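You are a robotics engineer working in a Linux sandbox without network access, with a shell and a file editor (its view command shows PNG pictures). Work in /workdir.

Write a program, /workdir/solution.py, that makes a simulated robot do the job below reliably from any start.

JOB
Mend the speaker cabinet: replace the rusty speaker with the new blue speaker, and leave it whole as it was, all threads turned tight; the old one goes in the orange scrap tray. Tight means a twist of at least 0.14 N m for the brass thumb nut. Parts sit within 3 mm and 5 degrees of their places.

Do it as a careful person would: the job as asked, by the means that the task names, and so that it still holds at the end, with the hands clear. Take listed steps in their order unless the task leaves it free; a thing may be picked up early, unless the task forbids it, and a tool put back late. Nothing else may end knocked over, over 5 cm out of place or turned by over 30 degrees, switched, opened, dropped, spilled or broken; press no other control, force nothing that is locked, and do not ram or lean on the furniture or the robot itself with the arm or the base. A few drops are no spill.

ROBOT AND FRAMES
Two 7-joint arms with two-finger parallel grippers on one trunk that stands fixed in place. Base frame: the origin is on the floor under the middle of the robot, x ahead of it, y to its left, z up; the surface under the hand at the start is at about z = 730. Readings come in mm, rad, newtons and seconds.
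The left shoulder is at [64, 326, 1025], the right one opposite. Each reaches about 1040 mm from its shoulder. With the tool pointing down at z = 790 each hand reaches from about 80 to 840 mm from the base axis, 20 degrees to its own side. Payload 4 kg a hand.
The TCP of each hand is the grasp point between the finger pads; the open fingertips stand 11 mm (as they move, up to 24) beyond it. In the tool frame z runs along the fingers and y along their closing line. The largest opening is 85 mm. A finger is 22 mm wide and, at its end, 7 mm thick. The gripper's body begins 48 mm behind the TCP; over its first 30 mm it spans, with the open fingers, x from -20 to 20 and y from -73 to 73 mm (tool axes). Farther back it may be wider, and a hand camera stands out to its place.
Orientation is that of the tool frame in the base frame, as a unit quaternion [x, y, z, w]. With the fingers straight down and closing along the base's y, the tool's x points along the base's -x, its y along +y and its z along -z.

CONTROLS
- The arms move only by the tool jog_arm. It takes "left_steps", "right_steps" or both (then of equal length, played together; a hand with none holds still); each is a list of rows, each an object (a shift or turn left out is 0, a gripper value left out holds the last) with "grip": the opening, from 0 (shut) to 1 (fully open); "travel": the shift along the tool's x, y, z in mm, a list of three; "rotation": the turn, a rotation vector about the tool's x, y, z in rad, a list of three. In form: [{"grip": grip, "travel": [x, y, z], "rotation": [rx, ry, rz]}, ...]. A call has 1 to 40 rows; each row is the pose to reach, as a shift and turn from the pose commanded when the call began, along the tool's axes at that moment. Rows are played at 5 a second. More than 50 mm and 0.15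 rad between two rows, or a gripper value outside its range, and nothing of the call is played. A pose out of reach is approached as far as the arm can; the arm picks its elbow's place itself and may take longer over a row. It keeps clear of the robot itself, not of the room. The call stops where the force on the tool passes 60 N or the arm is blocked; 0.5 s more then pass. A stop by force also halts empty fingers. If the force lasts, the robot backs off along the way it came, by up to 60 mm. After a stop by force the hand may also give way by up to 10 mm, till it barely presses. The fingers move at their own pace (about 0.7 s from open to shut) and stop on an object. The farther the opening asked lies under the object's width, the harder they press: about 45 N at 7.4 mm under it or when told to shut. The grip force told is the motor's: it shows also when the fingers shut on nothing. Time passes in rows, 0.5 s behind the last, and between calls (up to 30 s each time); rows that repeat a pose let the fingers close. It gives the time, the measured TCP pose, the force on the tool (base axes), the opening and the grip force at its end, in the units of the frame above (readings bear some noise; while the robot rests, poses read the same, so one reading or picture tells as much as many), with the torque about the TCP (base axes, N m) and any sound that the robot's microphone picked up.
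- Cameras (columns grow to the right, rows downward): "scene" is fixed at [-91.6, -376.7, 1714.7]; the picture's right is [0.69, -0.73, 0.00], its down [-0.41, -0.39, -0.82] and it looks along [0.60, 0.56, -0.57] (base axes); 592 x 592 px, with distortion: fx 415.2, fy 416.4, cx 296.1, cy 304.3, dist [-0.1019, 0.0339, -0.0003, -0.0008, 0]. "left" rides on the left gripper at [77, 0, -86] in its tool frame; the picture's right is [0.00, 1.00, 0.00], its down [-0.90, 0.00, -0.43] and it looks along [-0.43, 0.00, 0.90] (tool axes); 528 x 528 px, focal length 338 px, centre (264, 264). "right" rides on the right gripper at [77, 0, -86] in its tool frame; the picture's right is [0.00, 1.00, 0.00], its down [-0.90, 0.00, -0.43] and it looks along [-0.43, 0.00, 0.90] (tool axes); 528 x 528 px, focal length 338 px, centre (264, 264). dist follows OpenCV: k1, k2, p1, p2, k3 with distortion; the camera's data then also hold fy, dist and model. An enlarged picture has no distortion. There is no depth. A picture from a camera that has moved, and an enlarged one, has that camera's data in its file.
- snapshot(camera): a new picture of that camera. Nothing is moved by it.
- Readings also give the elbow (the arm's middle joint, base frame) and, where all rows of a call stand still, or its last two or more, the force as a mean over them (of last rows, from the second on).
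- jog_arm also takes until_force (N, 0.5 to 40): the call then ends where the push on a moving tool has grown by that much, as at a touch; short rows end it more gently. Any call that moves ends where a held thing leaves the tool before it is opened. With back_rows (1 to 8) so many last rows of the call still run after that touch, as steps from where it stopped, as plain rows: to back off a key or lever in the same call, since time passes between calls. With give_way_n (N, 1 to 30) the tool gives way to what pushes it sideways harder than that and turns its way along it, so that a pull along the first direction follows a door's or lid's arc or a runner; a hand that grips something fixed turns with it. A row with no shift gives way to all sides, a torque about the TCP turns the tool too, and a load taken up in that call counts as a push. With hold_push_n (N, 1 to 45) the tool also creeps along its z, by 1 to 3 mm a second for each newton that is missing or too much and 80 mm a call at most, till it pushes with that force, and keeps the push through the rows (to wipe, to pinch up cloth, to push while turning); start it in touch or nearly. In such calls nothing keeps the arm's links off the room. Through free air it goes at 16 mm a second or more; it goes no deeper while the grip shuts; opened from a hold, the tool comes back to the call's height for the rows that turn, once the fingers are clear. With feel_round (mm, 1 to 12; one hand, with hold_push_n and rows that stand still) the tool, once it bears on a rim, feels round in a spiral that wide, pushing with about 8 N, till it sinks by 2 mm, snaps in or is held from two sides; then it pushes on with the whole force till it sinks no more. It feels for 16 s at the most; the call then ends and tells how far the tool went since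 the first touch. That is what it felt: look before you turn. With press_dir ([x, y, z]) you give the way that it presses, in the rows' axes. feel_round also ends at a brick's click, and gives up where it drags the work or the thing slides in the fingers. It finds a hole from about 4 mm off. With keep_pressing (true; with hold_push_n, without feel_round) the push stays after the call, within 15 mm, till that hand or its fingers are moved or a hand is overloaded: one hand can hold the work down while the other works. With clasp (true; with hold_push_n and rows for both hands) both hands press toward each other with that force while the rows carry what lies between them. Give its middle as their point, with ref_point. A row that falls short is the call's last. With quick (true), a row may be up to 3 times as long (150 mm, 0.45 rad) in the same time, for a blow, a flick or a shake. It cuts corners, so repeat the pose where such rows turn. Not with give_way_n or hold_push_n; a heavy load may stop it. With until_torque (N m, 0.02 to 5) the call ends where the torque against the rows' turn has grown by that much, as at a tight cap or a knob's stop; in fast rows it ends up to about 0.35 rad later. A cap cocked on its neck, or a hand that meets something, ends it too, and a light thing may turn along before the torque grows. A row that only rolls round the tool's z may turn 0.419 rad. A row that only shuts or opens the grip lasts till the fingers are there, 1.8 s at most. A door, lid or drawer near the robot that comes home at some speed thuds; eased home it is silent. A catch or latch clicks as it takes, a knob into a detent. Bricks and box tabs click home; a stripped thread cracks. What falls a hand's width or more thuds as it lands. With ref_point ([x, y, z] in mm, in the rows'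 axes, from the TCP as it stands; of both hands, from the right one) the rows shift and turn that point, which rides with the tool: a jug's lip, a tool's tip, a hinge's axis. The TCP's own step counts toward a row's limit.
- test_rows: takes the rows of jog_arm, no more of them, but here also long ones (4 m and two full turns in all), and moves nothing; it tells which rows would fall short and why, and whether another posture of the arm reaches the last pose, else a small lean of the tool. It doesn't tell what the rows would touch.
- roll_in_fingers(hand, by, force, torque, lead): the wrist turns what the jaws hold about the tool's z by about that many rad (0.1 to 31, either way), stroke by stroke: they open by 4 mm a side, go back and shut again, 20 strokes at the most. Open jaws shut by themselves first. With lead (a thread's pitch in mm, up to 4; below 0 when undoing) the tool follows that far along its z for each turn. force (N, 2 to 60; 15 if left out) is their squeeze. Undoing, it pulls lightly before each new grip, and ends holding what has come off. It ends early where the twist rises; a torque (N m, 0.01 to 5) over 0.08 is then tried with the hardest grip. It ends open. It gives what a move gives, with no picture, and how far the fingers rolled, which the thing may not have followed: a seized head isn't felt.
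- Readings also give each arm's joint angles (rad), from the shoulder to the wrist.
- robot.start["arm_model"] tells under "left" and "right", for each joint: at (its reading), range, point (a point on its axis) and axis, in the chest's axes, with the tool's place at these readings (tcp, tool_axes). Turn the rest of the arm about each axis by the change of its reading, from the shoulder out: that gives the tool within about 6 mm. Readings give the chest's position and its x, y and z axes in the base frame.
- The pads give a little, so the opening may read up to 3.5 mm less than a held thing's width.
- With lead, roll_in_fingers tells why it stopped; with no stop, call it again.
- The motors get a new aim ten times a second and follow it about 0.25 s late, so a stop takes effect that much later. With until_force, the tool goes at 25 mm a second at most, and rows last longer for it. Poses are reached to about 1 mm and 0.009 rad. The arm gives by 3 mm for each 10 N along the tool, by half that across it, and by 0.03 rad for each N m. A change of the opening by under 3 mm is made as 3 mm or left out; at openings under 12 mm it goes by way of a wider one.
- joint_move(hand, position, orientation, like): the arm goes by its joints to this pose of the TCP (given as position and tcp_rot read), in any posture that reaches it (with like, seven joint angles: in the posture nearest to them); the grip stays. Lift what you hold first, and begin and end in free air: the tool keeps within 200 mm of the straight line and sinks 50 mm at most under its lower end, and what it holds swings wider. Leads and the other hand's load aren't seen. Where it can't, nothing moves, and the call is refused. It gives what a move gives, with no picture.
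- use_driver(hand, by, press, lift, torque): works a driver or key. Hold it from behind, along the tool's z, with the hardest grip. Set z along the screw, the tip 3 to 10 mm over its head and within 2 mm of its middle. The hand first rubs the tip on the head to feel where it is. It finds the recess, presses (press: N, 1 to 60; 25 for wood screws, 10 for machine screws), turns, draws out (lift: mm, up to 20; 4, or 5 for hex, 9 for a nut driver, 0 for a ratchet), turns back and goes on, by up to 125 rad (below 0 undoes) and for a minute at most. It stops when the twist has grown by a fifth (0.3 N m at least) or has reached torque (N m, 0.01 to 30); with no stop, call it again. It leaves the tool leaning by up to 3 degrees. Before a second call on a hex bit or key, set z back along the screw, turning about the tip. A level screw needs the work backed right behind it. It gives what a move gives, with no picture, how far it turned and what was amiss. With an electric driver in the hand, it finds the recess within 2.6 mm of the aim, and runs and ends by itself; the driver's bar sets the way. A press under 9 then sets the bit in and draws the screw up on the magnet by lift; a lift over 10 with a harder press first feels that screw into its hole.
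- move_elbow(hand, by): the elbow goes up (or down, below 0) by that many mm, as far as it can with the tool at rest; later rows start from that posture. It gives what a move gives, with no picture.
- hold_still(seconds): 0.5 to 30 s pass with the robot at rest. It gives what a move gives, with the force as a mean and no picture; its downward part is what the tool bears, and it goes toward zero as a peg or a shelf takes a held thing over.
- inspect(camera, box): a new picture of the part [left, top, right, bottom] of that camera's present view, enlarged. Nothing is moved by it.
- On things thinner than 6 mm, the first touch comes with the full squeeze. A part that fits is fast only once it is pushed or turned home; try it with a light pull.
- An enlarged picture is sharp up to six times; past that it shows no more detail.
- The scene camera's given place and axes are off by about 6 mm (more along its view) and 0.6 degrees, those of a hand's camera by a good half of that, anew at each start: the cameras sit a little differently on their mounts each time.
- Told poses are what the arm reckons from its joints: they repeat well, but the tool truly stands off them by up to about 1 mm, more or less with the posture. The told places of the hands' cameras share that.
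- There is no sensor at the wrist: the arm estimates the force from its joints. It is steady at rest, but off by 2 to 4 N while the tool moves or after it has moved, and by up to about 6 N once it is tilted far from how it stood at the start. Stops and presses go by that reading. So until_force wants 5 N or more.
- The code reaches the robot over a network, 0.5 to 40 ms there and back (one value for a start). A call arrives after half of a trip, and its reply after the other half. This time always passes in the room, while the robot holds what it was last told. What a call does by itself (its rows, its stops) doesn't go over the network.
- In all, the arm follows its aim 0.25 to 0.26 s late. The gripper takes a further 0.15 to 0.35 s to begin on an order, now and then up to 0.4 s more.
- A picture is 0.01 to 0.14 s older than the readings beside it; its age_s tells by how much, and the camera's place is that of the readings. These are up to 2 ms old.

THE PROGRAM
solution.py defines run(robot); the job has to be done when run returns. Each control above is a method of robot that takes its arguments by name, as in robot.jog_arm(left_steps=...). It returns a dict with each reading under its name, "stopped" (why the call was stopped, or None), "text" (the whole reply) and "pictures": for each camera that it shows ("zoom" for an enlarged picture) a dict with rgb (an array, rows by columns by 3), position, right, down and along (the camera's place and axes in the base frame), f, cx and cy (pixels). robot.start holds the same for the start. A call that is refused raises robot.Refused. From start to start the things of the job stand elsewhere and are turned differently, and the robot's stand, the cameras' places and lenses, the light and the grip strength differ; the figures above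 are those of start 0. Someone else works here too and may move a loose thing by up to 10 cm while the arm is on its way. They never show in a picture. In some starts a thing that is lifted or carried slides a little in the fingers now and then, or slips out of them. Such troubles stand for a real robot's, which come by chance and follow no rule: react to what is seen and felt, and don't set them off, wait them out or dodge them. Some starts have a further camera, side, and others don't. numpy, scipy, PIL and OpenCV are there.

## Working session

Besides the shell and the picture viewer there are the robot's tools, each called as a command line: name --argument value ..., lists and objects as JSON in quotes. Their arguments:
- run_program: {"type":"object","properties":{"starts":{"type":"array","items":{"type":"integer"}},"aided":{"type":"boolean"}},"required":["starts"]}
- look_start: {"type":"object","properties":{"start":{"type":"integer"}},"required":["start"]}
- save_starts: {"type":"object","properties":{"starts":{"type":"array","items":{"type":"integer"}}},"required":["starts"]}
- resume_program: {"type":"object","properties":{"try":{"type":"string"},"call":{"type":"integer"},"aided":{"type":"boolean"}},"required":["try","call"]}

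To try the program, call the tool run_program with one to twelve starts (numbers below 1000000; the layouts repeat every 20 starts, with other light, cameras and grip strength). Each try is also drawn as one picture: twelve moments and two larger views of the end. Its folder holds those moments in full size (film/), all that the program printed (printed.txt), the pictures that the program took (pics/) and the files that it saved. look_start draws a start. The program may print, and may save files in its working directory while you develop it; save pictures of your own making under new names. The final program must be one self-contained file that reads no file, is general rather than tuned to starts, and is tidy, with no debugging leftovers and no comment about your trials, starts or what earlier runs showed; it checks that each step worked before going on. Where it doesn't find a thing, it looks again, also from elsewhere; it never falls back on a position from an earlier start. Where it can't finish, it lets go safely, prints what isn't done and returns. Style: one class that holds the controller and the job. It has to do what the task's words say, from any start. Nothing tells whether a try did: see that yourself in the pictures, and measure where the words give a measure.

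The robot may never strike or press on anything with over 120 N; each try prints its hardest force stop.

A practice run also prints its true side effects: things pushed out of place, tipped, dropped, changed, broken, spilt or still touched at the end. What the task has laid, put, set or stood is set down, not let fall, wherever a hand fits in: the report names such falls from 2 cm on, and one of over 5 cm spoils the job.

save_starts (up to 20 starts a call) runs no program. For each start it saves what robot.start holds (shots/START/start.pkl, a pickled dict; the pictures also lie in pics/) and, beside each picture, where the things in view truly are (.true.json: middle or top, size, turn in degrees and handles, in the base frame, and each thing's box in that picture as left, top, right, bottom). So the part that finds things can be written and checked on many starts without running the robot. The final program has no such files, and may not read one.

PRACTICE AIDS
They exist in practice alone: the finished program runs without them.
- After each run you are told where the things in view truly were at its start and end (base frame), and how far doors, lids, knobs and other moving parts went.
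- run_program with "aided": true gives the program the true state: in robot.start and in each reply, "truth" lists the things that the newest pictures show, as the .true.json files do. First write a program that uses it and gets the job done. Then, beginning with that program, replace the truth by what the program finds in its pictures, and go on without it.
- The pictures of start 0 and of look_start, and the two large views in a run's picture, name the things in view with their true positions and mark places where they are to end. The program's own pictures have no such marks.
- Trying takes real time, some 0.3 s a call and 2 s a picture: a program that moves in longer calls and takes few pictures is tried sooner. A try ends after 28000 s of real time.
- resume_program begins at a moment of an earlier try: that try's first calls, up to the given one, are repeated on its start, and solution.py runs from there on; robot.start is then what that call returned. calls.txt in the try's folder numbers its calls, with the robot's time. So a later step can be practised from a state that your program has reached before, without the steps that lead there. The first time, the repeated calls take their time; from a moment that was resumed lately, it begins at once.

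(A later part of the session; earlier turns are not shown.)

```bash
cd /workdir/dev && cat p2_move.py
```

```text
    # ---------------------------------------------------------------- room

    def obstacles(self, without=None):
        return [thing for thing in self.things if thing.pose and thing is not without and thing is not self.load]

    def ground(self, points, things, margin=0):
        """The height of the table, or of the things that come within a margin of each point."""
        heights = np.full(points.shape[:-1], float(self.table))
        for thing in things:
            point, rotation = thing.pose
            local = (points[..., None, :2] - point[:2]) @ spin(yaw_of(rotation))[:2, :2]
            places, halves, corners, tops = np.split(thing.solids, (2, 4, 5), 1)
            gaps = norm(np.maximum(abs(local - places) - halves + corners, 0), axis=-1) - corners[:, 0]
            heights = np.maximum(heights, np.where(gaps <= margin, point[2] + tops[:, 0], 0).max(-1))
        return heights

    def support(self, thing, point):
        """The height on which a thing would come to rest near a point."""
        below = [other for other in self.things[:self.things.index(thing)] if other.pose]
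        return np.sort(self.ground(point + lattice((-12, 0, 12), (-12, 0, 12), [0]), below))[3]

    def hull(self, width):
        """Points all over the fingers, the gripper and its camera, in the tool frame."""
        tip, parts = self.fingertip(width), [lattice(np.linspace(55, 105, 5), (-25, -12, 0, 12, 25), (-72, -105))]
        for back, half, thick in ((0, 11, 8), (9, 11, 8), (18, 11, 10), (30, 12, 18), (42, 14, 27), (54, 20, 35)):
            across = width / 2 + np.linspace(0, thick, 4)
            parts.append(lattice(np.linspace(-half, half, 5), np.r_[across, -across], [tip - back]))
        for z, half_x, half_y in ((-48, 20, 73), (-78, 38, 73), (-130, 46, 46), (-190, 46, 46), (-250, 46, 46)):
            parts.append(lattice(np.linspace(-half_x, half_x, 5), np.linspace(-half_y, half_y, 11), [z]))
        return np.vstack(parts)

    def bearing(self, point):
        return azimuth_of(point - self.shoulders[self.hand])

    def stretch(self, pose):
        return norm(pose[0] - WRIST * pose[1][:, 2] - self.shoulders[self.hand])

    def reaches(self, pose):
        azimuth, tilt = self.coordinates(pose)[3:5]
        roll = abs(azimuth - self.bearing(pose[0]))
        return REACH[0] < self.stretch(pose) < REACH[1] and roll < ROLL + 3 and (tilt < 50 or roll > 40)

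    def fits(self, pose, width, margin, without=None):
        """Whether the arm reaches a pose, with the hand clear of all things and of the leaflet behind them."""
        if not self.reaches(pose):
            return False
        points = pose[0] + self.hull(width) @ pose[1].T
        if self.cabinet.pose:
            x, y, z = self.in_cabinet(points).T
            if ((abs(y) < 200) & (x > 160 + 0.3 * z)).any():
                return False
        return (points[:, 2] > self.ground(points, self.obstacles(without), margin) + 1.5).all()

    def in_cabinet(self, points):
        """Points in the cabinet's frame."""
        return (points - self.cabinet.pose[0]) @ self.cabinet.pose[1]

    def at_cabinet(self, *point):
        """The pose at a point of the cabinet's frame."""
        return compose(self.cabinet.pose, (np.array(point, float), LEVEL))

    # -------------------------------------------------------------- moving

    def call(self, control, **arguments):
        reply = getattr(self.robot, control)(**arguments)
        self.state.update(reply)
        self.sounds += str(reply.get("heard", ""))
        return reply

    def pose(self, hand=None):
        hand = hand or self.hand
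        return np.array(self.state[f"{hand}_position"]), Rotation.from_quat(self.state[f"{hand}_tcp_rot"]).as_matrix()

    def width(self, hand=None):
        return self.state[f"{hand or self.hand}_grip_width"]

    def burden(self):
        """The downward force on the tool."""
        return -self.state[f"{self.hand}_ft_force"][2]

    def coordinates(self, pose):
        """A pose as six numbers that run evenly along a move: the place of the pads and the angles of facing."""
        point, tool = pose
        azimuth, pitch, roll = Rotation.from_matrix(tool).as_euler("ZYX", degrees=True)
        bearing = self.bearing(point)
        return np.r_[point + PAD * tool[:, 2], bearing + wrap(azimuth - bearing), -pitch, wrap(roll - 180)]

    @staticmethod
    def pose_at(coordinates):
        tool = facing(*coordinates[3:])
        return coordinates[:3] - PAD * tool[:, 2], tool

    def play(self, rows, goal, **options):
        """Play rows that lead to a goal; returns why they were stopped, if they were."""
        stopped = self.call("jog_arm", **{f"{self.hand}_steps": rows}, **options)["stopped"]
        self.aim = self.pose() if stopped else goal
        if self.load and self.width() < 8:
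            thing, self.load = self.load, None
            point = compose(self.pose(), thing.grasp)[0]
            thing.pose = np.r_[point[:2], self.support(thing, point) + thing.stances[0][0]], LEVEL
            raise RuntimeError(f"{thing.name} slipped out of the fingers")
        return stopped

    def move(self, goal, stride=45, until_force=None):
        """Take the tool straight to a goal; tells whether it got there without the touch that until_force asks for."""
        options = {"until_force": until_force} if until_force else {}
        for _ in range(8):
            origin, start = invert(self.aim), self.coordinates(self.aim)
            way = self.coordinates(goal) - start
            rolling = norm(np.r_[way[:2], way[4:], start[4:]]) < 1e-4
            count = 1 + int(max(norm(way[:3]) / stride, norm(way[3:]) / (23 if rolling else 7.5)))
            played, rows = min(count, 40 if rolling or norm(way[3:]) < 150 else 20), []
            for share in np.arange(1, played + 1) / count:
                pose = self.pose_at(start + share * way)
                shift, rotation = compose(origin, pose)
                vector = -np.radians(share * way[3]) * UP if rolling else Rotation.from_matrix(rotation).as_rotvec()
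                rows.append({"travel": shift.tolist(), "rotation": vector.tolist()})
            stopped = self.play(rows, pose, **options)
            if not stopped and played == count:
                return True
            if stopped and "left the tool" not in stopped:
                if until_force:
                    return False
                break
        raise RuntimeError("the arm was stopped on its way")

    def trim(self):
        """In free air, let the next move make up for half of what the tool is off its aim."""
        self.aim = self.pose_at((self.coordinates(self.aim) + self.coordinates(self.pose())) / 2)

    def travel(self, goal):
        """Go to a goal, just high enough over everything on the way."""
        hull = self.hull(self.width())
        if self.load:
            _, _, half_x, half_y, _, top = self.load.solids[0]
            body = lattice(np.linspace(-half_x, half_x, 7), np.linspace(-half_y, half_y, 7), (self.load.bottom, top))
            hull = np.vstack([hull, self.load.grasp[0] + body @ self.load.grasp[1].T])
        start, end = self.coordinates(self.aim), self.coordinates(goal)
        level = 0
        for coordinates in np.linspace(start, end, 3 + int(norm(end - start) / 15)):
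            point, tool = self.pose_at(coordinates)
            points = point + hull @ tool.T
            level = max(level, coordinates[2] + 9 + (self.ground(points, self.obstacles(), 9) - points[:, 2]).max())
        if level > start[2] + 1:
            self.move(raised(self.aim, level - start[2]))
        self.trim()
        if level > end[2] + 1:
            self.move(raised(goal, level - end[2]))
            self.trim()
        self.move(goal)

    def grip(self, width):
        if abs(self.width() - width) > 2 or width < OPEN:
            self.play([{"grip": min(width / OPEN, 1)}], self.aim)

    def withdraw(self, point):
        """Swing the arm in its plain posture to a point on its own side, given for the left one."""
        point = np.array(point) * [1, HANDS[self.hand], 1]
        orientation = Rotation.from_matrix(facing(self.bearing(point), 0)).as_quat()
        self.call("joint_move", hand=self.hand, position=point.tolist(), orientation=orientation.tolist(),
                  like=[0, 0.3, 0, 1.2, 0, 1.6, 0])
        self.aim = self.pose()

    def retreat(self):
        """Take the hand up and back from the work."""
        point = np.array([520, 220 * HANDS[self.hand], 1000])
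        self.travel((point, facing(self.bearing(point), 0)))

    def use(self, hand):
        """Make a hand the working one, with the other out of its way."""
        if hand != self.hand:
            if self.hand:
                self.retreat()
            self.hand = next(other for other in HANDS if other != hand)
            self.withdraw((330, 540, 1080))
            self.hand = hand
            self.withdraw((520, 220, 1040))

    # ------------------------------------------------------------ handling

    def descend(self, goal):
        """Bring the open fingers down round a thing."""
        self.trim()
        if not any(self.move(goal, stride=7, until_force=8) for _ in range(2)):
            raise RuntimeError("the fingers met something on their way down")

    def take(self, thing, hold, opening):
        """Pick a thing up with the tool at the pose hold."""
        self.grip(opening)
        self.travel(raised(hold, 35))
        hold = compose(invert(thing.pose), hold)
        thing.doubted = not self.refine(thing) and not thing.doubted
        if thing.doubted:
            raise RuntimeError(f"{thing.name} is no longer where it was")
        self.descend(compose(thing.pose, hold))
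        self.lift(thing)

    def lift(self, thing):
        """Shut the fingers on a thing and draw it out of its place, if nothing else comes along."""
        bare, start = self.burden(), self.aim
        self.grip(0)
        if self.width() < 8:
            raise RuntimeError(f"the fingers missed {thing.name}")
        point, rotation = compose(invert(self.pose()), thing.pose)
        self.load, thing.grasp, thing.taken_at = thing, (point * [1, 0, 1], rotation), start
        self.move(raised(start, 18), stride=2.5)
        if self.burden() - bare > thing.weight + 7:
            self.move(start, stride=2.5)
            self.release(0)
            raise RuntimeError(f"{thing.name} sticks")

    def tool_for(self, place):
        """The pose of the tool that has the load at a place."""
        return compose(place, invert(self.load.grasp))

    def check_load(self):
        """Measure how the load sits in the fingers."""
        thing = self.load
        thing.pose = compose(self.pose(), thing.grasp)
        if not self.refine(thing, FREE, (5, 3.5, 2.5, 1.5, 1, 0.7)):
            raise RuntimeError(f"{thing.name} has shifted in the fingers")
        thing.grasp = compose(invert(self.pose()), thing.pose)

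    def lower(self, goal):
        """Go down until something is touched; returns by how much the tool stopped short of the goal."""
        for _ in range(2):
            self.move(raised(goal, -6), stride=2, until_force=5)
            short = self.pose()[0][2] - goal[0][2]
            if short < 2:
                break
        return short

    def press(self, force, **options):
        """Push straight down with a force for a moment."""
        self.play([{}] * 6, self.aim, hold_push_n=force, press_dir=(-UP @ self.aim[1]).tolist(), **options)
        self.aim = self.pose()

    def insert(self, place, depth):
        """Bring the load, which hovers over its place, down into it from depth above."""
        for _ in range(3):
            self.check_load()
            goal = self.tool_for(place)
            self.trim()
            self.move(raised(goal, depth + 4), stride=12)
            if self.lower(goal) > 2.5:
                self.press(8, feel_round=3)
            if abs(self.pose()[0][2] - goal[0][2]) < 2.5:
                return
            self.move(raised(self.aim, depth + 10), stride=5)
        raise RuntimeError(f"{self.load.name} does not go into its place")

    def release(self, rise=35):
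        thing, self.load = self.load, None
        thing.pose = compose(self.pose(), thing.grasp)
        self.grip(self.width() + 12)
        if rise:
            self.move(raised(self.aim, rise))

    def put_down(self, goal):
        """Set the load down with the tool at about a goal, and let go of it."""
        self.travel(raised(goal, 14))
        self.lower(goal)
        self.release()

    def recover(self):
        """Put back what the hand holds, and go clear of the work."""
        if self.load:
            self.put_down(self.load.taken_at)
        self.grip(self.width() + 12)
        self.move(raised(self.aim, 40))
        self.retreat()
        self.withdraw((520, 220, 1040))
```

```bash
cd /workdir/dev && cat p3_job.py wrap.py build.py
```

```text
    # ---------------------------------------------------------------- nuts

    @staticmethod
    def nut_hold(pose, azimuth, tilt, depth=7, aside=0):
        """The tool on a nut, with the fingertips depth past its head's middle or, across its ends, its own."""
        point, rotation = pose
        tool = facing(azimuth, tilt)
        middle = point + 6 * (1 - abs(rotation[:, 2] @ tool[:, 1])) * rotation[:, 2]
        return middle + (depth - 7 - PAD) * tool[:, 2] + aside * tool[:, 0], tool

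    def nut_grasp(self, nut, pose, facings, margins=(5, 2)):
        """The first of some (azimuth, tilt) from which the fingers fit round a nut, as hold and opening."""
        for margin, (azimuth, tilt), depth, aside in product(margins, facings, (7, 3), (0, 5, -5)):
            hold = self.nut_hold(pose, azimuth, tilt, depth, aside)
            along = abs(pose[1][:, 2] @ hold[1][:, 1])
            opening = 20 * np.sqrt(1 - min(along, 1) ** 2) + 24 * along + 3 + 2 * margin
            if self.fits(hold, opening, margin, nut):
                return hold, opening
        return None

    def azimuths(self, point, first):
        """The ways that the tool can face at a point, those near the first one first."""
        return sorted(self.bearing(point) + np.arange(-140, 141, 10), key=lambda azimuth: abs(wrap(azimuth - first)))

    def righting_grasp(self, nut, pose, margins=(5, 2)):
        """A grasp from which tilting the tool up by a quarter turn raises a nut's head."""
        heading = azimuth_of(pose[1][:, 2])
        azimuths = self.azimuths(pose[0], heading) if lean_of(pose[1]) > 150 else heading + np.array([0, 8, -8])
        return self.nut_grasp(nut, pose, list(product(azimuths, (-28, -22))), margins)

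    def park_nut(self, tilt):
        """Set the held nut down on the free board with the tool at a tilt, so that it is easy to go on with."""
        nut = self.load
        spots = [self.at_cabinet(x, y, BOARD)[0] for x, y in product((10, 50, -15), (335, 285, 235, 185, 385))]
        spots = [spot for spot in spots if self.ground(spot, self.obstacles(), 33) < spot[2] + 1]
        present = self.coordinates(self.aim)[3]
        for choosy, spot in product((True, False), spots):
            for azimuth in self.azimuths(spot, present):
                rotation = facing(azimuth, tilt) @ nut.grasp[1]
                place = spot + (10 + 2 * abs(rotation[2, 2])) * UP, rotation
                goal = self.tool_for(place)
                if self.fits(raised(goal, 4), 34, 6) and (
                        not choosy or lean_of(rotation) < 45 or self.righting_grasp(nut, place, [8])):
                    plumb = self.pose_at(np.r_[place[0] + 40 * UP, azimuth, 0, 0])
                    if tilt > 50:
                        self.travel(plumb)
                    self.put_down(goal)
                    if tilt > 50:
                        self.travel(plumb)
                    return
        raise RuntimeError(f"there is no room for {nut.name}")

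    def retrieve(self, nut):
        """Bring a nut that has strayed or fallen over one step nearer to standing on the free board."""
        point, rotation = nut.pose
        lean, heading = lean_of(rotation), azimuth_of(rotation[:, 2])
        righting = lean > 45 and self.righting_grasp(nut, nut.pose)
        azimuths = (heading + np.add.outer((0, 20, -20, 45), (0, 180, 90, 270)).ravel() if 30 < lean < 150
                    else self.azimuths(point, self.bearing(point)))
        facings = [(azimuth, tilt) for tilt in (0, 15, -15, 28, -28, 40) for azimuth in azimuths]
        grasp = righting or self.nut_grasp(nut, nut.pose, facings)
        if grasp:
            self.take(nut, *grasp)
            self.park_nut(self.coordinates(grasp[0])[4] + (min(lean, 90) if righting else 0))
        else:
            self.drag(nut)

    def drag(self, nut):
        """Draw a nut out of a nook with the shut fingertips on top of it."""
        point, others = nut.pose[0], self.obstacles(nut)
        ways = [spin(heading)[:, 0] for heading in range(0, 360, 15)]
        way = min(ways, key=lambda way: self.ground(point + np.outer(range(5, 41, 5), way), others, 14).sum())
        top = point + (10 + 2 * abs(nut.pose[1][2, 2])) * UP
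        for tilt, azimuth, aside in product((15, -15, 28, -28), self.azimuths(point, azimuth_of(-way)), (2, 5)):
            tool = facing(azimuth, tilt)
            pose = top + aside * way - self.fingertip(0) * tool[:, 2] + 11 * np.sin(np.radians(tilt)) * tool[:, 0], tool
            if self.fits(pose, 0, 1.5, nut):
                self.grip(0)
                self.travel(raised(pose, 8))
                self.lower(pose)
                self.move((self.aim[0] + 22 * way - 3 * UP, tool), stride=3, until_force=15)
                self.move(raised(self.aim, 35))
                nut.pose = point + 12 * way, nut.pose[1]
                return
        raise RuntimeError(f"{nut.name} lies out of the fingers' reach")

    def on_stud(self, nut):
        return lean_of(nut.pose[1]) < 12 and norm((self.in_cabinet(nut.pose[0]) - nut.stud)[:2]) < 5

    def turning_hold(self, point, roll, tilt):
        """The tool on a nut on its stud, with the wrist rolled from its middle."""
        return self.nut_hold((point, LEVEL), self.bearing(point) + roll, tilt, 7 - 0.15 * tilt)

    def turning_range(self, nut):
        """The least tilt with which the arm can work a nut on its stud, and how far it can swing either way."""
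        point = self.at_cabinet(*nut.stud + (SEAT + THREAD) * UP)[0]
        for tilt in (0, 15, 25):
            rolls = [roll for roll in range(45, ROLL + 1, 5) if self.reaches(self.turning_hold(point, roll, tilt))]
            if rolls:
                return tilt, max(rolls)
        raise LookupError(f"the stud of {nut.name} is out of reach")

    def stroke(self, nut, sense, grip=13):
        """Turn a nut by one swing of the wrist: off its stud for sense 1 and, pushing lightly, on for -1."""
        tilt, roll = self.turning_range(nut)
        self.move(self.turning_hold(nut.pose[0], -sense * roll, tilt))
        self.grip(grip)
        nut.pose = raised(nut.pose, max(sense * LEAD * roll / 180, SEAT - self.in_cabinet(nut.pose[0])[2]))
        self.move(self.turning_hold(nut.pose[0] + min(sense, 0) * UP, sense * roll, tilt))

    def unscrew(self, nut):
        """Turn a nut until a light pull takes it off its stud."""
        tilt, roll = self.turning_range(nut)
        hold = self.turning_hold(nut.pose[0], -roll, tilt)
        nut.pose, nut.tight = (nut.pose[0], LEVEL), False
        self.grip(32)
        self.travel(raised(hold, 22))
        self.descend(hold)
        grip = 0
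        while self.in_cabinet(nut.pose[0])[2] < SEAT + THREAD + 3:
            self.stroke(nut, 1, grip)
            if self.in_cabinet(nut.pose[0])[2] > SEAT + THREAD - 0.4:
                hold, height = self.aim, self.pose()[0][2]
                self.move(raised(hold, 5), stride=2)
                if self.pose()[0][2] > height + 3:
                    nut.pose = raised(nut.pose, self.pose()[0][2] - height)
                    self.lift(nut)
                    return
                self.move(hold)
            self.grip(29)
            grip = 13
        raise RuntimeError(f"{nut.name} does not come off")

    def thread(self, nut):
        """Put the held nut on its stud, and let go of it."""
        stud = self.thing("the stud", self.stud_outline, radius=12, level=10, match=0.35)
        stud.pose = self.at_cabinet(*nut.stud)
        tool = facing(self.bearing(stud.pose[0]) + 40 * (self.passes % 3 - 1), self.turning_range(nut)[0])
        rotation = spin(yaw_of(tool @ nut.grasp[1]))
        self.travel(raised(self.tool_for((stud.pose[0], rotation)), SEAT + THREAD + 35))
        self.refine(stud, (0, 1), (2.5, 1.5, 1, 0.6))
        place = raised((stud.pose[0], rotation), SEAT + THREAD)
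        self.insert(place, STUD - FLANGE - THREAD)
        self.release(0)
        nut.pose = place

    def tighten(self, nut):
        """Run a nut down its stud and turn it tight.

        The last turn is rolled about the tool's own axis. Where the tool has to lean, that is
        only done for a short way at a time.
        """
        tilt, roll = self.turning_range(nut)
        strokes = round(5.6 * 180 / roll)
        for _ in range(8):
            for _ in range(strokes):
                self.stroke(nut, -1)
                self.grip(29)
            holds = [self.turning_hold(nut.pose[0], 0, lean) for lean in range(tilt + 1)]
            self.move(next(hold for hold in holds if self.reaches(hold)))
            reply = self.call("roll_in_fingers", hand=self.hand, by=0.5 if tilt else 6, force=20, torque=TIGHT, lead=LEAD)
            self.aim = self.pose()
            self.grip(29)
            if "torque asked for" in reply["text"]:
                nut.tight = True
                self.move(raised(self.aim, 35))
                return
            strokes = 1
        raise RuntimeError(f"{nut.name} does not get tight")

    # ------------------------------------------------------------ speakers

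    def use_nearer_hand(self, *things):
        self.use(min(HANDS, key=lambda hand: max(norm(thing.pose[0] - self.shoulders[hand]) for thing in things)))

    @staticmethod
    def magnet_hold(point, azimuth, tilt):
        """The tool on a speaker's magnet, with the fingertips 15 mm below its top."""
        tool = facing(azimuth, tilt)
        return point + (33 - 10 * tool[2, 2] + 11 * tool[2, 0]) * UP - 10 * tool[:, 2], tool

    def take_speaker(self, speaker, goal):
        """Pick a speaker up so that the arm can set it down square to a goal; returns its pose there."""
        point, rotation = speaker.pose
        twists = wrap(yaw_of(goal[1]) - yaw_of(rotation), 90) + np.array([0, 90, -90])
        for tilt in (0, 15, 25, 35, 45):
            options = []
            for twist, azimuth in product(twists, self.azimuths(point, 0)):
                holds = self.magnet_hold(point, azimuth, tilt), self.magnet_hold(goal[0], azimuth + twist, tilt)
                if all(self.reaches(raised(hold, 70)) for hold in holds) and self.fits(holds[0], 80, 3, speaker):
                    rolls = [abs(self.coordinates(hold)[3] - self.bearing(hold[0])) for hold in holds]
                    options.append((max(rolls), holds[0], twist))
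            if options:
                _, hold, twist = min(options, key=lambda option: option[0])
                self.take(speaker, hold, 80)
                return goal[0], spin(yaw_of(rotation) + twist)
        raise RuntimeError(f"{speaker.name} is out of reach")

    # ----------------------------------------------------------- the steps
    # Each returns True when it finds its work done.

    def find_cabinet(self):
        self.use("left")
        self.locate(self.panel, np.array([660, 130, self.table + RIM - TABLE], float), self.calibrate)
        self.cabinet.pose = self.rusty.pose = raised(self.panel.pose, -RIM)
        self.table = self.cabinet.pose[0][2] + TABLE
        for nut in self.nuts:
            nut.pose = self.at_cabinet(*nut.stud + SEAT * UP)
        return True

    def find_parts(self):
        self.use("right")
        if not self.calibrate(self.panel, self.panel.pose[0]):
            return False
        for thing in (self.blue, self.tray):
            self.locate(thing, self.at_cabinet(0, -280, BOARD)[0])
        return True

    def take_panel(self):
        self.take(self.panel, compose(self.panel.pose, (26 * UP, facing(90, 0))), 38)

    def open_cabinet(self):
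        self.use("left")
        self.locate(self.panel)
        if self.in_cabinet(self.panel.pose[0])[2] < 10:
            return True
        self.take_panel()
        self.put_down(self.tool_for(self.at_cabinet(-126, 290, BOARD - self.panel.bottom)))
        return False

    def remove_nut(self, nut):
        self.locate(nut)
        if lean_of(nut.pose[1]) < 12 and self.in_cabinet(nut.pose[0])[1] > 150:
            return True
        if self.on_stud(nut):
            self.unscrew(nut)
            self.park_nut(self.turning_range(nut)[0])
        else:
            self.retrieve(nut)
        return False

    def scrap_speaker(self):
        self.use_nearer_hand(self.cabinet, self.tray)
        self.locate(self.tray)
        self.locate(self.rusty)
        point, rotation = compose(invert(self.tray.pose), self.rusty.pose)
        if norm(point[:2]) < 30 and point[2] < 8 and lean_of(rotation) < 4:
            return True
        place = self.take_speaker(self.rusty, raised(self.tray.pose, 4))
        self.travel(raised(self.tool_for(place), 40))
        place = compose(invert(self.tray.pose), place)
        if not self.refine(self.tray, FLAT, (5, 3, 2)):
            raise RuntimeError("the scrap tray is no longer where it was")
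        self.check_load()
        goal = self.tool_for(compose(self.tray.pose, place))
        self.move(raised(goal, 32))
        self.lower(goal)
        self.release()
        return False

    def fit_speaker(self):
        self.use_nearer_hand(self.cabinet, self.blue)
        self.locate(self.blue)
        x, y, z = self.in_cabinet(self.blue.pose[0])
        if np.hypot(x, y) < 4 and z < 1.5 and lean_of(self.blue.pose[1]) < 1.5:
            return True
        if np.hypot(x, y) > 100 and not self.register(self.baffle_outline):
            raise RuntimeError("the studs do not show")
        place = self.take_speaker(self.blue, self.cabinet.pose)
        self.travel(raised(self.tool_for(place), STUD + 14))
        self.insert(place, STUD)
        self.press(8)
        self.release()
        return False

    def refit_nut(self, nut):
        self.use("left")
        self.locate(nut)
        if self.on_stud(nut):
            if nut.tight and self.in_cabinet(nut.pose[0])[2] < SEAT + 1.3:
                return True
            self.unscrew(nut)
        else:
            azimuths = self.azimuths(nut.pose[0], self.bearing(nut.pose[0]) + 40 * (self.passes % 3 - 1))
            facings = list(product(azimuths, [self.turning_range(nut)[0]]))
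            grasp = lean_of(nut.pose[1]) < 6 and self.nut_grasp(nut, nut.pose, facings)
            if not grasp:
                self.retrieve(nut)
                return False
            self.take(nut, *grasp)
        self.thread(nut)
        self.tighten(nut)
        return False

    def close_cabinet(self):
        self.locate(self.panel)
        x, y, z = self.in_cabinet(self.panel.pose[0])
        if "snap" in self.sounds and np.hypot(x, y) < 4 and z < RIM + 1.5:
            return True
        self.take_panel()
        self.sounds, place = "", self.at_cabinet(0, 0, RIM + 1)
        self.travel(raised(self.tool_for(place), 22))
        self.insert(place, -self.panel.bottom)
        for force in (15, 25, 35, 44):
            if "snap" not in self.sounds:
                self.press(force)
        self.release()
        return False

    # ------------------------------------------------------------- the job

    def finish(self, step):
        """Repeat a step until it finds its work done; tells whether it did."""
        for self.passes in range(14):
            try:
                if step():
                    return True
            except (RuntimeError, LookupError, self.robot.Refused) as setback:
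                print(f"Setback: {setback}.")
                try:
                    self.recover()
                except (RuntimeError, self.robot.Refused) as hitch:
                    print(f"While going clear: {hitch}.")
                if isinstance(setback, LookupError):
                    break
        return False

    def steps(self):
        return [("find the cabinet", self.find_cabinet),
                ("find the new speaker and the tray", self.find_parts),
                ("take the back panel off", self.open_cabinet),
                *((f"take {nut.name} off", partial(self.remove_nut, nut)) for nut in self.nuts),
                ("put the rusty speaker in the tray", self.scrap_speaker),
                ("set the new speaker on the studs", self.fit_speaker),
                *((f"turn {nut.name} on tight", partial(self.refit_nut, nut)) for nut in reversed(self.nuts)),
                ("see all nuts in their seats", partial(self.register, self.fixings_outline)),
                ("snap the back panel on", self.close_cabinet)]

    def mend(self):
        steps = self.steps()
        while steps and self.finish(steps[0][1]):
            steps.pop(0)
        self.finish(lambda: self.retreat() or True)
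        print("Not done: " + "; ".join(what for what, _ in steps) + "." if steps else "The cabinet is mended.")


def run(robot):
    SpeakerSwap(robot).mend()


# ======================= development wrapper =======================
import pickle, time, traceback, base64, zlib
np.set_printoptions(precision=1, suppress=True, linewidth=250)
class Stop(Exception): pass
class Dev(SpeakerSwap):
    def __init__(s, robot):
        s.n = 0; s.f = open('log.txt', 'w'); s.meta = {}; s.stepno = 0; s.marks = {}
        if RESUME:
            d = pickle.loads(zlib.decompress(base64.b64decode(RESUME)))
            real = dict(robot.start); robot.start.update(d['start']); super().__init__(robot); s.state = dict(d['state']); s.state.update(real)
            for k, v in d['attrs'].items(): setattr(s, k, v)
            for t, v in zip(s.things, d['things']): vars(t).update(v)
            s.stepno = d['stepno']; s.start0 = d['start']
        else:
            super().__init__(robot)
            s.start0 = {k: v for k, v in robot.start.items() if k != 'truth'}
            s.start0['pictures'] = {h: dict(robot.start['pictures'][h], rgb=np.zeros((528, 1, 3), np.uint8)) for h in HANDS}
    def log(s, *a): print(*a, file=s.f); s.f.flush()
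    def say(s, *a): s.log('##', *a); print('%.0f' % s.state['t'], *a)
    def call(s, control, **kw):
        try: o = super().call(control, **kw)
        except s.robot.Refused as e:
            s.log('REFUSED', control, e); raise
        s.n += 1; h = s.hand
        if control == 'hold_still': return o
        if control == 'inspect':
            s.meta[s.n] = dict(hand=h, pose=s.pose(), width=s.width(), mount=s.mounts[h].copy(), truth=o.get('truth'), things={t.name: t.pose for t in s.things}); s.truth = o.get('truth')
            return o
        c = s.coordinates(s.pose()); rows = kw.get(h + '_steps', [])
        s.log('%4d %6.1f %s %-4s%2d' % (s.n, o['t'], h[0], control[:4], len(rows)), s.pose()[0], c[3:], 'F', np.array(s.state[h + '_ft_force']), 'w', s.width(), 'q', np.array(s.state[h + '_joint angles'])[[2, 3, 5, 6]],
              {k: v for k, v in kw.items() if k in ('until_force', 'hold_push_n', 'feel_round')} or '',
              [l[:170] for l in o['text'].split('\n') if not l.startswith(('left_', 'right_', 'chest', 'head', 't:', 'left joints', 'right joints', 'stops so far'))] or '')
        return o
    def view_from(s, picture, hand):
        v = super().view_from(picture, hand); v.n = s.n; return v
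    def fit(s, views, outline, pose, free, *a, **k):
        p, q = super().fit(views, outline, pose, free, *a, **k)
        s.fits_ = getattr(s, 'fits_', []) + ['%.2f' % q]; s.last = (p, q, [v.n for v in views]); return p, q
    def report(s, what, thing, ok):
        p = thing.pose if ok else s.last[0] if hasattr(s, 'last') else None
        s.log('   >', what, thing.name, ok, *((p[0], 'yaw %.1f lean %.1f head %.0f' % (yaw_of(p[1]), lean_of(p[1]), azimuth_of(p[1][:, 2])), s.last[2]) if p else ()), ' '.join(getattr(s, 'fits_', []))); s.fits_ = []
    def measure(s, thing, around):
        ok = super().measure(thing, around); s.report('measure', thing, ok); return ok
    def refine(s, thing, *a):
        ok = super().refine(thing, *a); s.report('refine', thing, ok); return ok
    def calibrate(s, thing, around):
        ok = super().calibrate(thing, around); s.report('calibrate', thing, ok); s.log('   mount', s.mounts[s.hand] * [1, 1, 1, 573, 573, 573]); return ok
    def register(s, o):
        ok = super().register(o); s.report('register', s.cabinet, ok); return ok
    def search(s, view, thing, around, reach):
        t = time.time(); m = super().search(view, thing, around, reach); out = []
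        for sc, (p, R) in m:
            if len(out) < (4 if reach > 50 else 1) and all(norm(p - o[1]) > 16 for o in out): out.append((sc, p, lean_of(R)))
        s.log('   search', thing.name, view.n, '%.1fs' % (time.time() - t), *('%.2f %s l%.0f' % o for o in out)); return m
    def lower(s, goal):
        r = super().lower(goal); s.log('   short %.1f' % r, (s.pose()[0] - goal[0])[:2]); return r
    def recover(s):
        s.log(traceback.format_exc()[-700:]); super().recover()
    def steps(s): return super().steps()[s.stepno:LAST]
    def finish(s, step):
        s.marks[s.stepno] = dict(call=s.n, stepno=s.stepno, start=s.start0, state={k: v for k, v in s.state.items() if k not in ('pictures', 'truth')},
            attrs={k: getattr(s, k) for k in ('hand', 'aim', 'table', 'sounds')} | {'mounts': {h: m.copy() for h, m in s.mounts.items()}},
            things=[{k: v for k, v in vars(t).items() if k in ('pose', 'grasp', 'taken_at', 'doubted', 'tight')} for t in s.things])
        s.log('==== step', s.stepno, 'call', s.n); ok = super().finish(step); s.stepno += 1; return ok
#HOOKS
def run(robot):
    d = Job(robot)
    try: d.mend()
    except Stop: pass
    finally:
        print('t', d.state['t']); pickle.dump(dict(meta=d.meta, marks=d.marks), open('meta.pkl', 'wb'))
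"build.py [final] [last=N] [hooks=file] [resume=run:step]"
import sys,pickle,zlib,base64
D='/workdir/dev/'; o=dict((a.split('=')+[1])[:2] for a in sys.argv[1:])
s=''.join(open(D+f).read() for f in ('p0_head.py','p1_see.py','p2_move.py','p3_job.py'))
if 'final' not in o:
    res=''
    if 'resume' in o:
        run,step=o['resume'].split(':'); m=pickle.load(open(f'/workdir/runs/{run}/meta.pkl','rb'))['marks'][int(step)]
        res=base64.b64encode(zlib.compress(pickle.dumps(m))).decode(); print('resume at call',m['call'])
    hooks=open(D+o['hooks']).read() if 'hooks' in o else 'Job = Dev\n'
    s+=open(D+'wrap.py').read().replace('#HOOKS',hooks)+f"LAST={o.get('last',99)}\nRESUME={res!r}\n"
compile(s,'solution.py','exec'); open('/workdir/solution.py','w').write(s); print(len(s.split('\n')),'lines')
```

```bash
cd /workdir/dev && python build.py last=3 && ls /workdir/runs | tail -3
```

```text
1226 lines
010_start8
010_start9
011_start19
```

run_program --starts '[0,1]'

```text
start 0: the program ran to its end; ended at 193 s after 133 calls; force stops 0; side effects: none; picture: runs/012_start0/film.png
truly, at the start (base frame, mm): new blue speaker middle [736.0, -125.0, 766.0], turned -8.0 degrees; brass thumb nut middle [632.0, 239.0, 774.0], turned -90.0 degrees; brass thumb nut middle [632.0, 141.0, 774.0], turned -90.0 degrees; brown back panel middle [681.0, 190.0, 818.0], turned -90.0 degrees; rusty speaker middle [681.0, 190.0, 782.0], turned -90.0 degrees; cab scrap top [568.0, -120.0, 746.0], turned -90.0 degrees; orange scrap tray middle [568.0, -120.0, 756.0], turned -90.0 degrees; cream speaker cabinet middle [670.0, 190.0, 779.0], turned -90.0 degrees; speaker cabinet work board middle [646.0, 190.0, 744.0], turned -90.0 degrees; black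 power plug middle [840.0, -80.0, 736.0], turned 0.0 degrees
truly, at the end (base frame, mm): new blue speaker middle [736.0, -125.0, 766.0], turned -8.0 degrees; brass thumb nut middle [632.0, 239.0, 774.0], turned -90.0 degrees; brass thumb nut middle [730.0, 239.0, 774.0], turned -90.0 degrees; brass thumb nut middle [632.0, 141.0, 774.0], turned -90.0 degrees; brass thumb nut middle [730.0, 141.0, 774.0], turned -90.0 degrees; brown back panel middle [556.0, 480.0, 757.0], turned -90.0 degrees; rusty speaker middle [681.0, 190.0, 782.0], turned -90.0 degrees; cream speaker cabinet middle [670.0, 190.0, 779.0], turned -90.0 degrees; speaker cabinet work board middle [646.0, 190.0, 744.0], turned -90.0 degrees; orange scrap tray middle [568.0, -120.0, 756.0], turned -90.0 degrees
The cabinet is mended.
t 192.6

start 1: the program ran to its end; ended at 147 s after 101 calls; force stops 0; side effects: none; picture: runs/012_start1/film.png
truly, at the start (base frame, mm): new blue speaker middle [813.0, -154.0, 766.0], turned -92.0 degrees; brass thumb nut middle [632.0, 189.0, 774.0], turned -90.0 degrees; brass thumb nut middle [632.0, 91.0, 774.0], turned -90.0 degrees; brown back panel middle [681.0, 140.0, 818.0], turned -90.0 degrees; rusty speaker middle [681.0, 140.0, 782.0], turned -90.0 degrees; cab scrap top [568.0, -170.0, 746.0], turned -90.0 degrees; orange scrap tray middle [568.0, -170.0, 756.0], turned -90.0 degrees; cream speaker cabinet middle [670.0, 140.0, 779.0], turned -90.0 degrees; speaker cabinet work board middle [646.0, 140.0, 744.0], turned -90.0 degrees
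truly, at the end (base frame, mm): new blue speaker middle [813.0, -154.0, 766.0], turned -92.0 degrees; brass thumb nut middle [632.0, 189.0, 774.0], turned -90.0 degrees; brass thumb nut middle [730.0, 189.0, 774.0], turned -90.0 degrees; brass thumb nut middle [632.0, 91.0, 774.0], turned -90.0 degrees; brass thumb nut middle [730.0, 91.0, 774.0], turned -90.0 degrees; brown back panel middle [557.0, 431.0, 757.0], turned -90.0 degrees; rusty speaker middle [681.0, 140.0, 782.0], turned -90.0 degrees; cab scrap top [568.0, -170.0, 746.0], turned -90.0 degrees; cream speaker cabinet middle [670.0, 140.0, 779.0], turned -90.0 degrees; speaker cabinet work board middle [646.0, 140.0, 744.0], turned -90.0 degrees
The cabinet is mended.
t 146.9
```

```bash
cd /workdir && ls runs | tail -3 && cut -c1-260 runs/012_start0/log.txt
```

```text
011_start19
012_start0
012_start1
==== step 0 call 0
   1    7.9 r join 0 [ 329.6 -540.7 1079.7] [-37.8  -0.2  -0.1] F [ 0.9  0.7 -1. ] w 85.1 q [0.3 1.7 1.4 0. ]  
   2   15.3 l join 0 [ 520.1  220.8 1040.4] [-13.3   0.   -0.1] F [0.5 0.5 0.4] w 85.1 q [-0.1  1.4  1.4 -0. ]  
   3   16.8 l jog_ 4 [ 629.8  138.6 1041.1] [-18.8  24.7   0.2] F [-0.7 -1.1  0.3] w 85.1 q [-0.1  1.4  0.9 -0. ]  
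   search the back panel 5 0.9s 0.75 [680. 194. 817.] l0 0.66 [766.8 215.7 744. ] l0 0.66 [603.6 196.2 744. ] l0 0.64 [760. 194. 817.] l0
   6   19.8 l jog_ 3 [649.  199.9 955.8] [-12.6  24.9  -0.1] F [ 2.3 -2.5  1.8] w 85.1 q [-0.1  1.6  0.6 -0. ]  
   search the back panel 8 0.0s 0.90 [680. 192. 817.] l0
   9   22.3 l jog_ 4 [688.6 191.9 910.7] [-12.3   0.1   0. ] F [-0.4  2.4  0.4] w 85.1 q [-0.   0.8  1.4 -0. ]  
   search the back panel 11 0.0s 0.83 [680. 192. 817.] l0
  12   26.8 l jog_14 [678.  189.4 902.4] [-112.2   -0.1    0.2] F [-0.2  0.9  0.6] w 85.1 q [-0.4  0.9  1.3  1.6]  
   search the back panel 14 0.0s 0.89 [682. 188. 817.] l0
  15   32.4 l jog_20 [681.  186.2 884.8] [34.4 -0.2  0.1] F [-0.5  0.8  1.3] w 85.1 q [ 0.1  0.9  1.3 -0.8]  
  16   35.0 l jog_10 [682.4 185.6 875.2] [107.7   0.    0.2] F [1.  0.6 0.2] w 85.1 q [ 0.4  0.9  1.3 -1.9]  
   search the back panel 18 0.0s 0.81 [678. 188. 817.] l0
  19   38.4 l jog_ 9 [682.9 197.5 903. ] [47.8  0.1  0.2] F [-1.4 -0.8 -1.1] w 85.1 q [ 0.2  0.9  1.4 -1. ]  
   search the back panel 21 0.0s 0.81 [678. 190. 817.] l0
  22   41.2 l jog_ 6 [681.  212.  930.2] [87.6  0.  -0.2] F [-0.4  1.   0.6] w 85.1 q [ 0.3  0.9  1.4 -1.6]  
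   search the back panel 24 0.0s 0.88 [678. 190. 817.] l0
  25   43.6 l jog_ 4 [679.  162.7 886.5] [88.  24.9 -0.1] F [0.9 2.5 0.5] w 85.1 q [ 0.5  0.7  1.6 -1.8]  
   search the back panel 27 0.0s 0.89 [678. 190. 817.] l0
   > calibrate the back panel True [680.  189.3 817.2] yaw -0.1 lean 0.0 head 0 [8, 11, 14, 18, 21, 24, 27] 0.88 0.75 0.81 0.87 0.87 0.78 0.81 0.85
   mount [0.9 0.  2.2 0.7 4.6 2.4]
==== step 1 call 27
  28   48.1 l jog_14 [ 520.5  220.3 1001.3] [-13.4   0.2  -0.3] F [ 0.2  2.1 -0.4] w 85.1 q [-0.   1.5  1.3 -0. ]  
  29   51.0 l join 0 [ 331.4  539.8 1079.8] [37.9 -0.   0.3] F [ 0.  -1.1 -0.5] w 85.1 q [0.3 1.7 1.4 0. ]  
  30   53.0 r join 0 [ 519.5 -218.8 1039.3] [13.6 -0.3 -0.3] F [ 0.2 -1.  -1. ] w 85.1 q [-0.1  1.4  1.4 -0. ]  
  31   56.3 r jog_10 [652.3 176.5 977.4] [19.9 25.2  0.3] F [ 0.6  0.  -2.4] w 85.1 q [-0.1  0.7  1.1 -0.5]  
   search the back panel 33 0.0s 0.87 [682.  193.3 820.2] l0
  34   59.0 r jog_ 2 [658.  182.3 925.8] [19.9 20.3 -0.1] F [ 4.4  0.4 -1.4] w 85.1 q [-0.1  0.5  1.2 -0.5]  
   search the back panel 36 0.0s 0.85 [682.2 193.4 820.2] l0
  37   61.7 r jog_ 3 [631.8 171.9 903.8] [19.9 40.2  0.2] F [ 3.4  0.8 -0.5] w 85.1 q [ 0.1  1.3  0.5 -1. ]  
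   search the back panel 39 0.0s 0.84 [681.3 193.  820.2] l0
  40   64.0 r jog_ 3 [653.9 179.5 885. ] [19.7 19.9  0.2] F [ 0.7  0.7 -0.7] w 85.1 q [-0.1  0.6  1.1 -0.5]  
   search the back panel 42 0.0s 0.80 [682.2 193.4 820.2] l0
  43   66.1 r jog_ 2 [643.7 176.6 910.1] [20.  29.9  0.1] F [ 1.5 -1.8 -0.3] w 85.1 q [-0.   1.   0.8 -0.6]  
   search the back panel 45 0.0s 0.85 [681.8 193.2 820.2] l0
  46   69.1 r jog_ 6 [669.4 170.  944.6] [59.9 20.2  0. ] F [-0.2 -0.2 -0.8] w 85.1 q [-0.4  0.4  1.3  0.3]  
   search the back panel 48 0.0s 0.87 [682.1 193.5 820.2] l0
  49   72.2 r jog_ 7 [688.8 136.4 887.4] [100.1  44.9  -0.1] F [ 0.9 -0.3 -3.1] w 85.1 q [-0.9  0.4  1.3  1.3]  
   search the back panel 51 0.0s 0.82 [682.2 190.4 820.2] l0
   > calibrate the back panel True [680.  189.3 817.2] yaw -0.1 lean 0.0 head 0 [33, 36, 39, 42, 45, 48, 51] 0.89 0.89 0.92 0.91 0.91 0.90 0.91 0.63
   mount [ 1.4  1.9 -1.  -2.6  2.4  1.9]
  52   75.3 r jog_ 6 [ 686.1 -121.5  937.4] [101.1  25.3   0.2] F [-0.1  0.3 -0.6] w 85.1 q [-0.8  0.7  1.4  1.4]  
   search the new speaker 54 0.1s 0.85 [ 737.6 -126.7  742.2] l0 0.46 [ 709.6 -124.7  742.2] l0 0.34 [747.6 -44.7 742.2] l0 0.31 [721.6 -88.7 742.2] l0
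  55   78.6 r jog_ 4 [ 732.6 -118.6  852.7] [116.7  -0.1   0.4] F [ 0.  -0.6 -0.3] w 85.1 q [-0.5  0.4  1.6  1.6]  
   search the new speaker 57 0.0s 0.96 [ 739.6 -124.7  742.2] l0
  58   84.4 r jog_20 [ 736.9 -132.6  853.6] [-31.4  -0.1   0.1] F [ 1.6 -0.1 -0.2] w 85.1 q [-0.3  0.4  1.5 -0.9]  
  59   86.3 r jog_ 7 [ 739.4 -137.2  852.4] [-83.4   0.1  -0.1] F [ 1.8 -2.1  0.1] w 85.1 q [-0.2  0.4  1.5 -1.8]  
   search the new speaker 61 0.0s 0.93 [ 735.6 -122.7  742.2] l0
   > measure the new speaker False [ 737.1 -124.1  746.2] yaw 83.0 lean 1.5 head 7 [57, 61] 0.53 0.37 0.55 0.28 0.44 0.37 0.49 0.28
  62   88.7 r jog_ 3 [ 685.9 -128.5  934.9] [-79.    4.8   0.1] F [ 0.4 -0.3 -1.4] w 85.1 q [-0.1  0.7  1.5 -1.8]  
   search the new speaker 64 0.1s 0.88 [ 735.6 -120.7  742.2] l0 0.49 [ 701.6 -114.7  742.2] l0 0.43 [ 773.6 -126.7  742.2] l0 0.32 [703.6 -98.7 742.2] l0
  65   91.5 r jog_ 2 [ 703.4 -124.5  853.4] [-81.7  -0.1  -0.1] F [-0.7  0.2  1.2] w 85.1 q [-0.2  0.7  1.4 -1.8]  
   search the new speaker 67 0.0s 0.66 [ 731.6 -122.7  742.2] l0
  68   97.1 r jog_20 [ 700.3 -107.6  852.9] [62.9 -0.3  0. ] F [ 1.4  0.1 -0.1] w 85.1 q [-0.6  0.7  1.4  0.6]  
  69   98.6 r jog_ 5 [ 700.4 -104.3  852.7] [98.8 -0.1 -0.2] F [ 0.2 -1.6 -1.6] w 85.1 q [-0.7  0.7  1.4  1.1]  
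   search the new speaker 71 0.0s 0.46 [ 731.6 -126.7  742.2] l0
   > measure the new speaker False [ 732.5 -123.5  746.7] yaw 83.4 lean 1.9 head 15 [67, 71] 0.32 0.34 0.20 0.27 0.19 0.20 0.22 0.34
  72  101.1 r jog_ 4 [689.1 -40.3 952.9] [107.5  25.1  -0.1] F [ 0.2 -2.6 -0.9] w 85.1 q [-0.9  0.4  1.6  1.4]  
   search the new speaker 74 0.1s 0.85 [ 736.9 -124.6  742.2] l0 0.41 [ 709.5 -120.4  742.2] l0 0.33 [749.5 -82.4 742.2] l0 0.33 [722.1 -80.3 742.2] l0
  75  103.7 r jog_ 4 [ 732.  -115.6  854.2] [117.1   0.2  -0.1] F [ 0.7  1.2 -1.4] w 85.1 q [-0.7  0.4  1.6  1.6]  
   search the new speaker 77 0.0s 0.96 [ 738.9 -124.6  742.2] l0
  78  109.3 r jog_20 [ 736.5 -129.3  853.6] [-31.4   0.   -0.1] F [ 0.5 -0.9  0.1] w 85.1 q [-0.4  0.4  1.5 -0.9]  
  79  111.2 r jog_ 7 [ 738.3 -134.   853.2] [-83.4   0.2  -0. ] F [ 1.7 -0.1 -0.6] w 85.1 q [-0.4  0.4  1.5 -1.8]  
   search the new speaker 81 0.0s 0.93 [ 734.9 -120.6  742.2] l0
   > measure the new speaker False [ 736.8 -122.7  746.5] yaw 82.8 lean 1.6 head -167 [77, 81] 0.53 0.34 0.53 0.29 0.51 0.34 0.51 0.29
  82  114.5 r jog_ 8 [682.4 -12.6 955.1] [-32.7  15.2   0. ] F [ 0.7 -1.  -1.7] w 85.1 q [-0.4  0.6  1.5 -1.3]  
   search the new speaker 84 0.1s 0.96 [ 732.4 -123.   742.2] l0 0.49 [ 700.8 -120.9  742.2] l0 0.40 [ 776.8 -129.4  742.2] l0 0.35 [ 705.  -101.9  742.2] l0
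  85  117.1 r jog_ 4 [ 708.1 -128.1  852.5] [-42.1  -0.2  -0.3] F [ 1.3 -0.4 -2.4] w 85.1 q [-0.4  0.7  1.4 -1.2]  
   search the new speaker 87 0.0s 0.68 [ 730.8 -122.9  742.2] l0
  88  122.7 r jog_20 [ 696.1 -117.6  852.5] [102.3  -0.2  -0.1] F [-0.4 -0.9 -0.8] w 85.1 q [-0.8  0.7  1.4  1.2]  
  89  124.2 r jog_ 5 [ 693.1 -114.7  853.2] [138.2   0.   -0.1] F [ 1.3 -0.4  0.8] w 85.1 q [-0.9  0.7  1.5  1.8]  
   search the new speaker 91 0.0s 0.47 [ 730.8 -118.9  742.2] l0
   > measure the new speaker True [ 733.9 -123.4  742.6] yaw 81.8 lean 0.1 head -57 [87, 91] 0.64 0.33 0.64 0.38 0.16 0.21 0.64 0.38
  92  127.1 r jog_ 6 [ 683.8 -118.6  970.7] [101.1  25.    0.2] F [-0.2  1.5 -0.9] w 85.1 q [-1.1  0.7  1.5  1.3]  
   search the scrap tray 94 0.1s 0.96 [ 572.1 -120.7  742.2] l0 0.78 [ 587.1 -130.7  742.2] l0 0.76 [ 582.1 -108.2  742.2] l0 0.67 [ 562.1 -108.2  742.2] l0
  95  129.8 r jog_ 4 [ 568.4 -104.4  880.1] [102.3  -0.3  -0.1] F [ 0.5 -1.2 -0.5] w 85.1 q [-0.9  1.3  1.2  0.9]  
   search the scrap tray 97 0.0s 1.11 [ 572.1 -120.7  742.2] l0
  98  135.4 r jog_20 [ 573.9 -130.5  879.9] [-41.7  -0.3   0. ] F [-0.6 -0.9 -1.3] w 85.1 q [-0.3  1.4  1.1 -1.2]  
  99  136.9 r jog_ 5 [ 575.6 -137.1  879.8] [-77.7  -0.2   0.1] F [ 0.2 -0.5 -2.2] w 85.1 q [-0.1  1.4  1.1 -1.8]  
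   search the scrap tray 101 0.0s 0.94 [ 567.1 -118.2  742.2] l0
   > measure the scrap tray True [ 571.1 -120.   743.1] yaw -0.2 lean 0.2 head 120 [97, 101] 0.49 0.35 0.49 0.46 0.44 0.46 0.42 0.35
==== step 2 call 101
 102  141.1 r jog_13 [ 519.7 -220.1 1000.2] [13.4  0.2 -0.3] F [-0.9 -1.4 -2.3] w 85.1 q [-0.6  1.4  1.3 -0.2]  
 103  144.1 r join 0 [ 329.4 -540.  1079.6] [-37.6  -0.    0.1] F [ 1.1 -2.  -1.7] w 85.1 q [0.3 1.7 1.4 0. ]  
 104  146.1 l join 0 [ 520.9  218.9 1039. ] [-13.3  -0.1  -0. ] F [1.  1.2 1.2] w 85.1 q [-0.1  1.4  1.4 -0. ]  
 105  147.7 l jog_ 5 [696.3 185.7 945.4] [-13.    0.1   0. ] F [ 1.2 -0.2  0.6] w 85.1 q [-0.1  0.7  1.5 -0. ]  
   search the back panel 107 0.0s 0.87 [681.3 189.  820.2] l0
 108  153.1 l jog_19 [665.2 182.3 943.9] [-153.    -0.1   -0.2] F [-0.1  1.3 -0.2] w 85.1 q [-0.6  0.9  1.5  2.2]  
   search the back panel 110 0.0s 0.91 [678.8 188.8 820.2] l0
   > measure the back panel True [680.  189.3 817. ] yaw -0.1 lean 0.3 head -21 [107, 110] 0.84 0.84 0.27 0.86 0.83 0.84 0.34 0.86
 111  156.5 l jog_ 1 [663.9 182.1 943.7] [-152.8   -0.1   -0.2] F [-0.1  1.3  0.3] w 38.0 q [-0.6  0.9  1.4  2.2]  
 112  161.0 l jog_20 [674.4 186.6 904.4] [-5.8  0.  -0.1] F [1.4 2.9 1.4] w 38.0 q [-0.   0.9  1.3 -0.1]  
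 113  164.1 l jog_13 [679.7 189.4 879.1] [90.1 -0.1  0.1] F [0.8 0.2 1. ] w 38.0 q [ 0.3  1.   1.3 -1.6]  
   > refine the back panel True [680.1 189.3 817. ] yaw -0.1 lean 0.3 head -21 [115] 0.87
 116  167.1 l jog_ 6 [680.1 189.5 842.5] [89.9 -0.1  0.2] F [-0.1  1.4  0.3] w 38.0 q [ 0.3  1.   1.2 -1.6] {'until_force': 8} 
 117  168.4 l jog_ 1 [680.6 189.4 843.7] [89.9 -0.1  0.1] F [2.4 0.8 0.3] w 18.0 q [ 0.3  1.   1.2 -1.6]  
 118  170.6 l jog_ 8 [680.2 189.5 861.4] [89.9 -0.1  0.2] F [ 1.2  0.4 -1.4] w 18.0 q [ 0.3  1.   1.3 -1.6]  ['heard: pop']
 119  171.3 l jog_ 1 [679.5 189.6 868.3] [89.9 -0.   0.2] F [ 2.3 -0.2 -2.5] w 18.0 q [ 0.3  1.   1.3 -1.6]  
 120  173.4 l jog_ 8 [554.3 479.6 868.2] [89.9 -0.2  0.1] F [-0.6 -2.2 -0.5] w 18.0 q [ 0.3  1.5  1.  -1.1]  
 121  174.3 l jog_ 2 [555.3 479.9 797.6] [89.8 -0.1 -0.4] F [0.2 1.9 0.7] w 18.0 q [ 0.3  1.6  0.8 -1. ]  
 122  177.0 l jog_11 [555.1 480.  782.6] [89.8 -0.1 -0.1] F [-1.   0.1  2.8] w 18.0 q [ 0.3  1.6  0.8 -1. ] {'until_force': 5} ["stopped in row 11 (left hand): the force on the tool changed by as much as was asked; the commanded pose now lies on the row's line
   short -0.4 [0.7 0.3]
 123  178.3 l jog_ 1 [555.1 480.  782.7] [89.8 -0.1 -0.1] F [-0.5  0.1  1.7] w 30.4 q [ 0.3  1.6  0.8 -1. ]  
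 124  179.2 l jog_ 1 [555.  479.7 818.1] [89.8 -0.1 -0.2] F [ 2.  -0.3 -0.3] w 30.4 q [ 0.3  1.6  0.9 -1. ]  
 125  180.7 l jog_ 1 [554.9 479.8 817.9] [89.8 -0.1 -0.1] F [ 2.1 -0.1 -0.3] w 85.1 q [ 0.3  1.6  0.9 -1. ]  
 126  181.6 l jog_ 2 [552.6 496.3 882.7] [97.   0.1 -0.4] F [-0.5  0.7  0.8] w 85.1 q [ 0.4  1.5  1.  -1.1]  
   search the back panel 128 0.0s 0.85 [555.1 480.1 756.2] l0
 129  187.4 l jog_20 [556.6 470.4 882.2] [-47.1  -0.2  -0.1] F [ 0.5  0.9 -1.4] w 85.1 q [-0.3  1.5  1.   0.9]  
 130  188.9 l jog_ 5 [557.5 463.9 882.6] [-83.1  -0.   -0.2] F [ 1.5  2.8 -0.2] w 85.1 q [-0.4  1.5  1.   1.5]  
   search the back panel 132 0.0s 0.87 [555.2 479.8 756.2] l0
   > measure the back panel True [555.  479.8 756.2] yaw -0.3 lean 0.2 head 1 [128, 132] 0.83 0.83 0.83 0.80 0.82 0.83 0.82 0.80
==== step 3 call 132
 133  192.6 l jog_10 [ 519.6  219.9 1001.4] [-13.6   0.1  -0.1] F [ 0.2  0.5 -0.3] w 85.1 q [-0.2  1.5  1.3 -0.1]  
```

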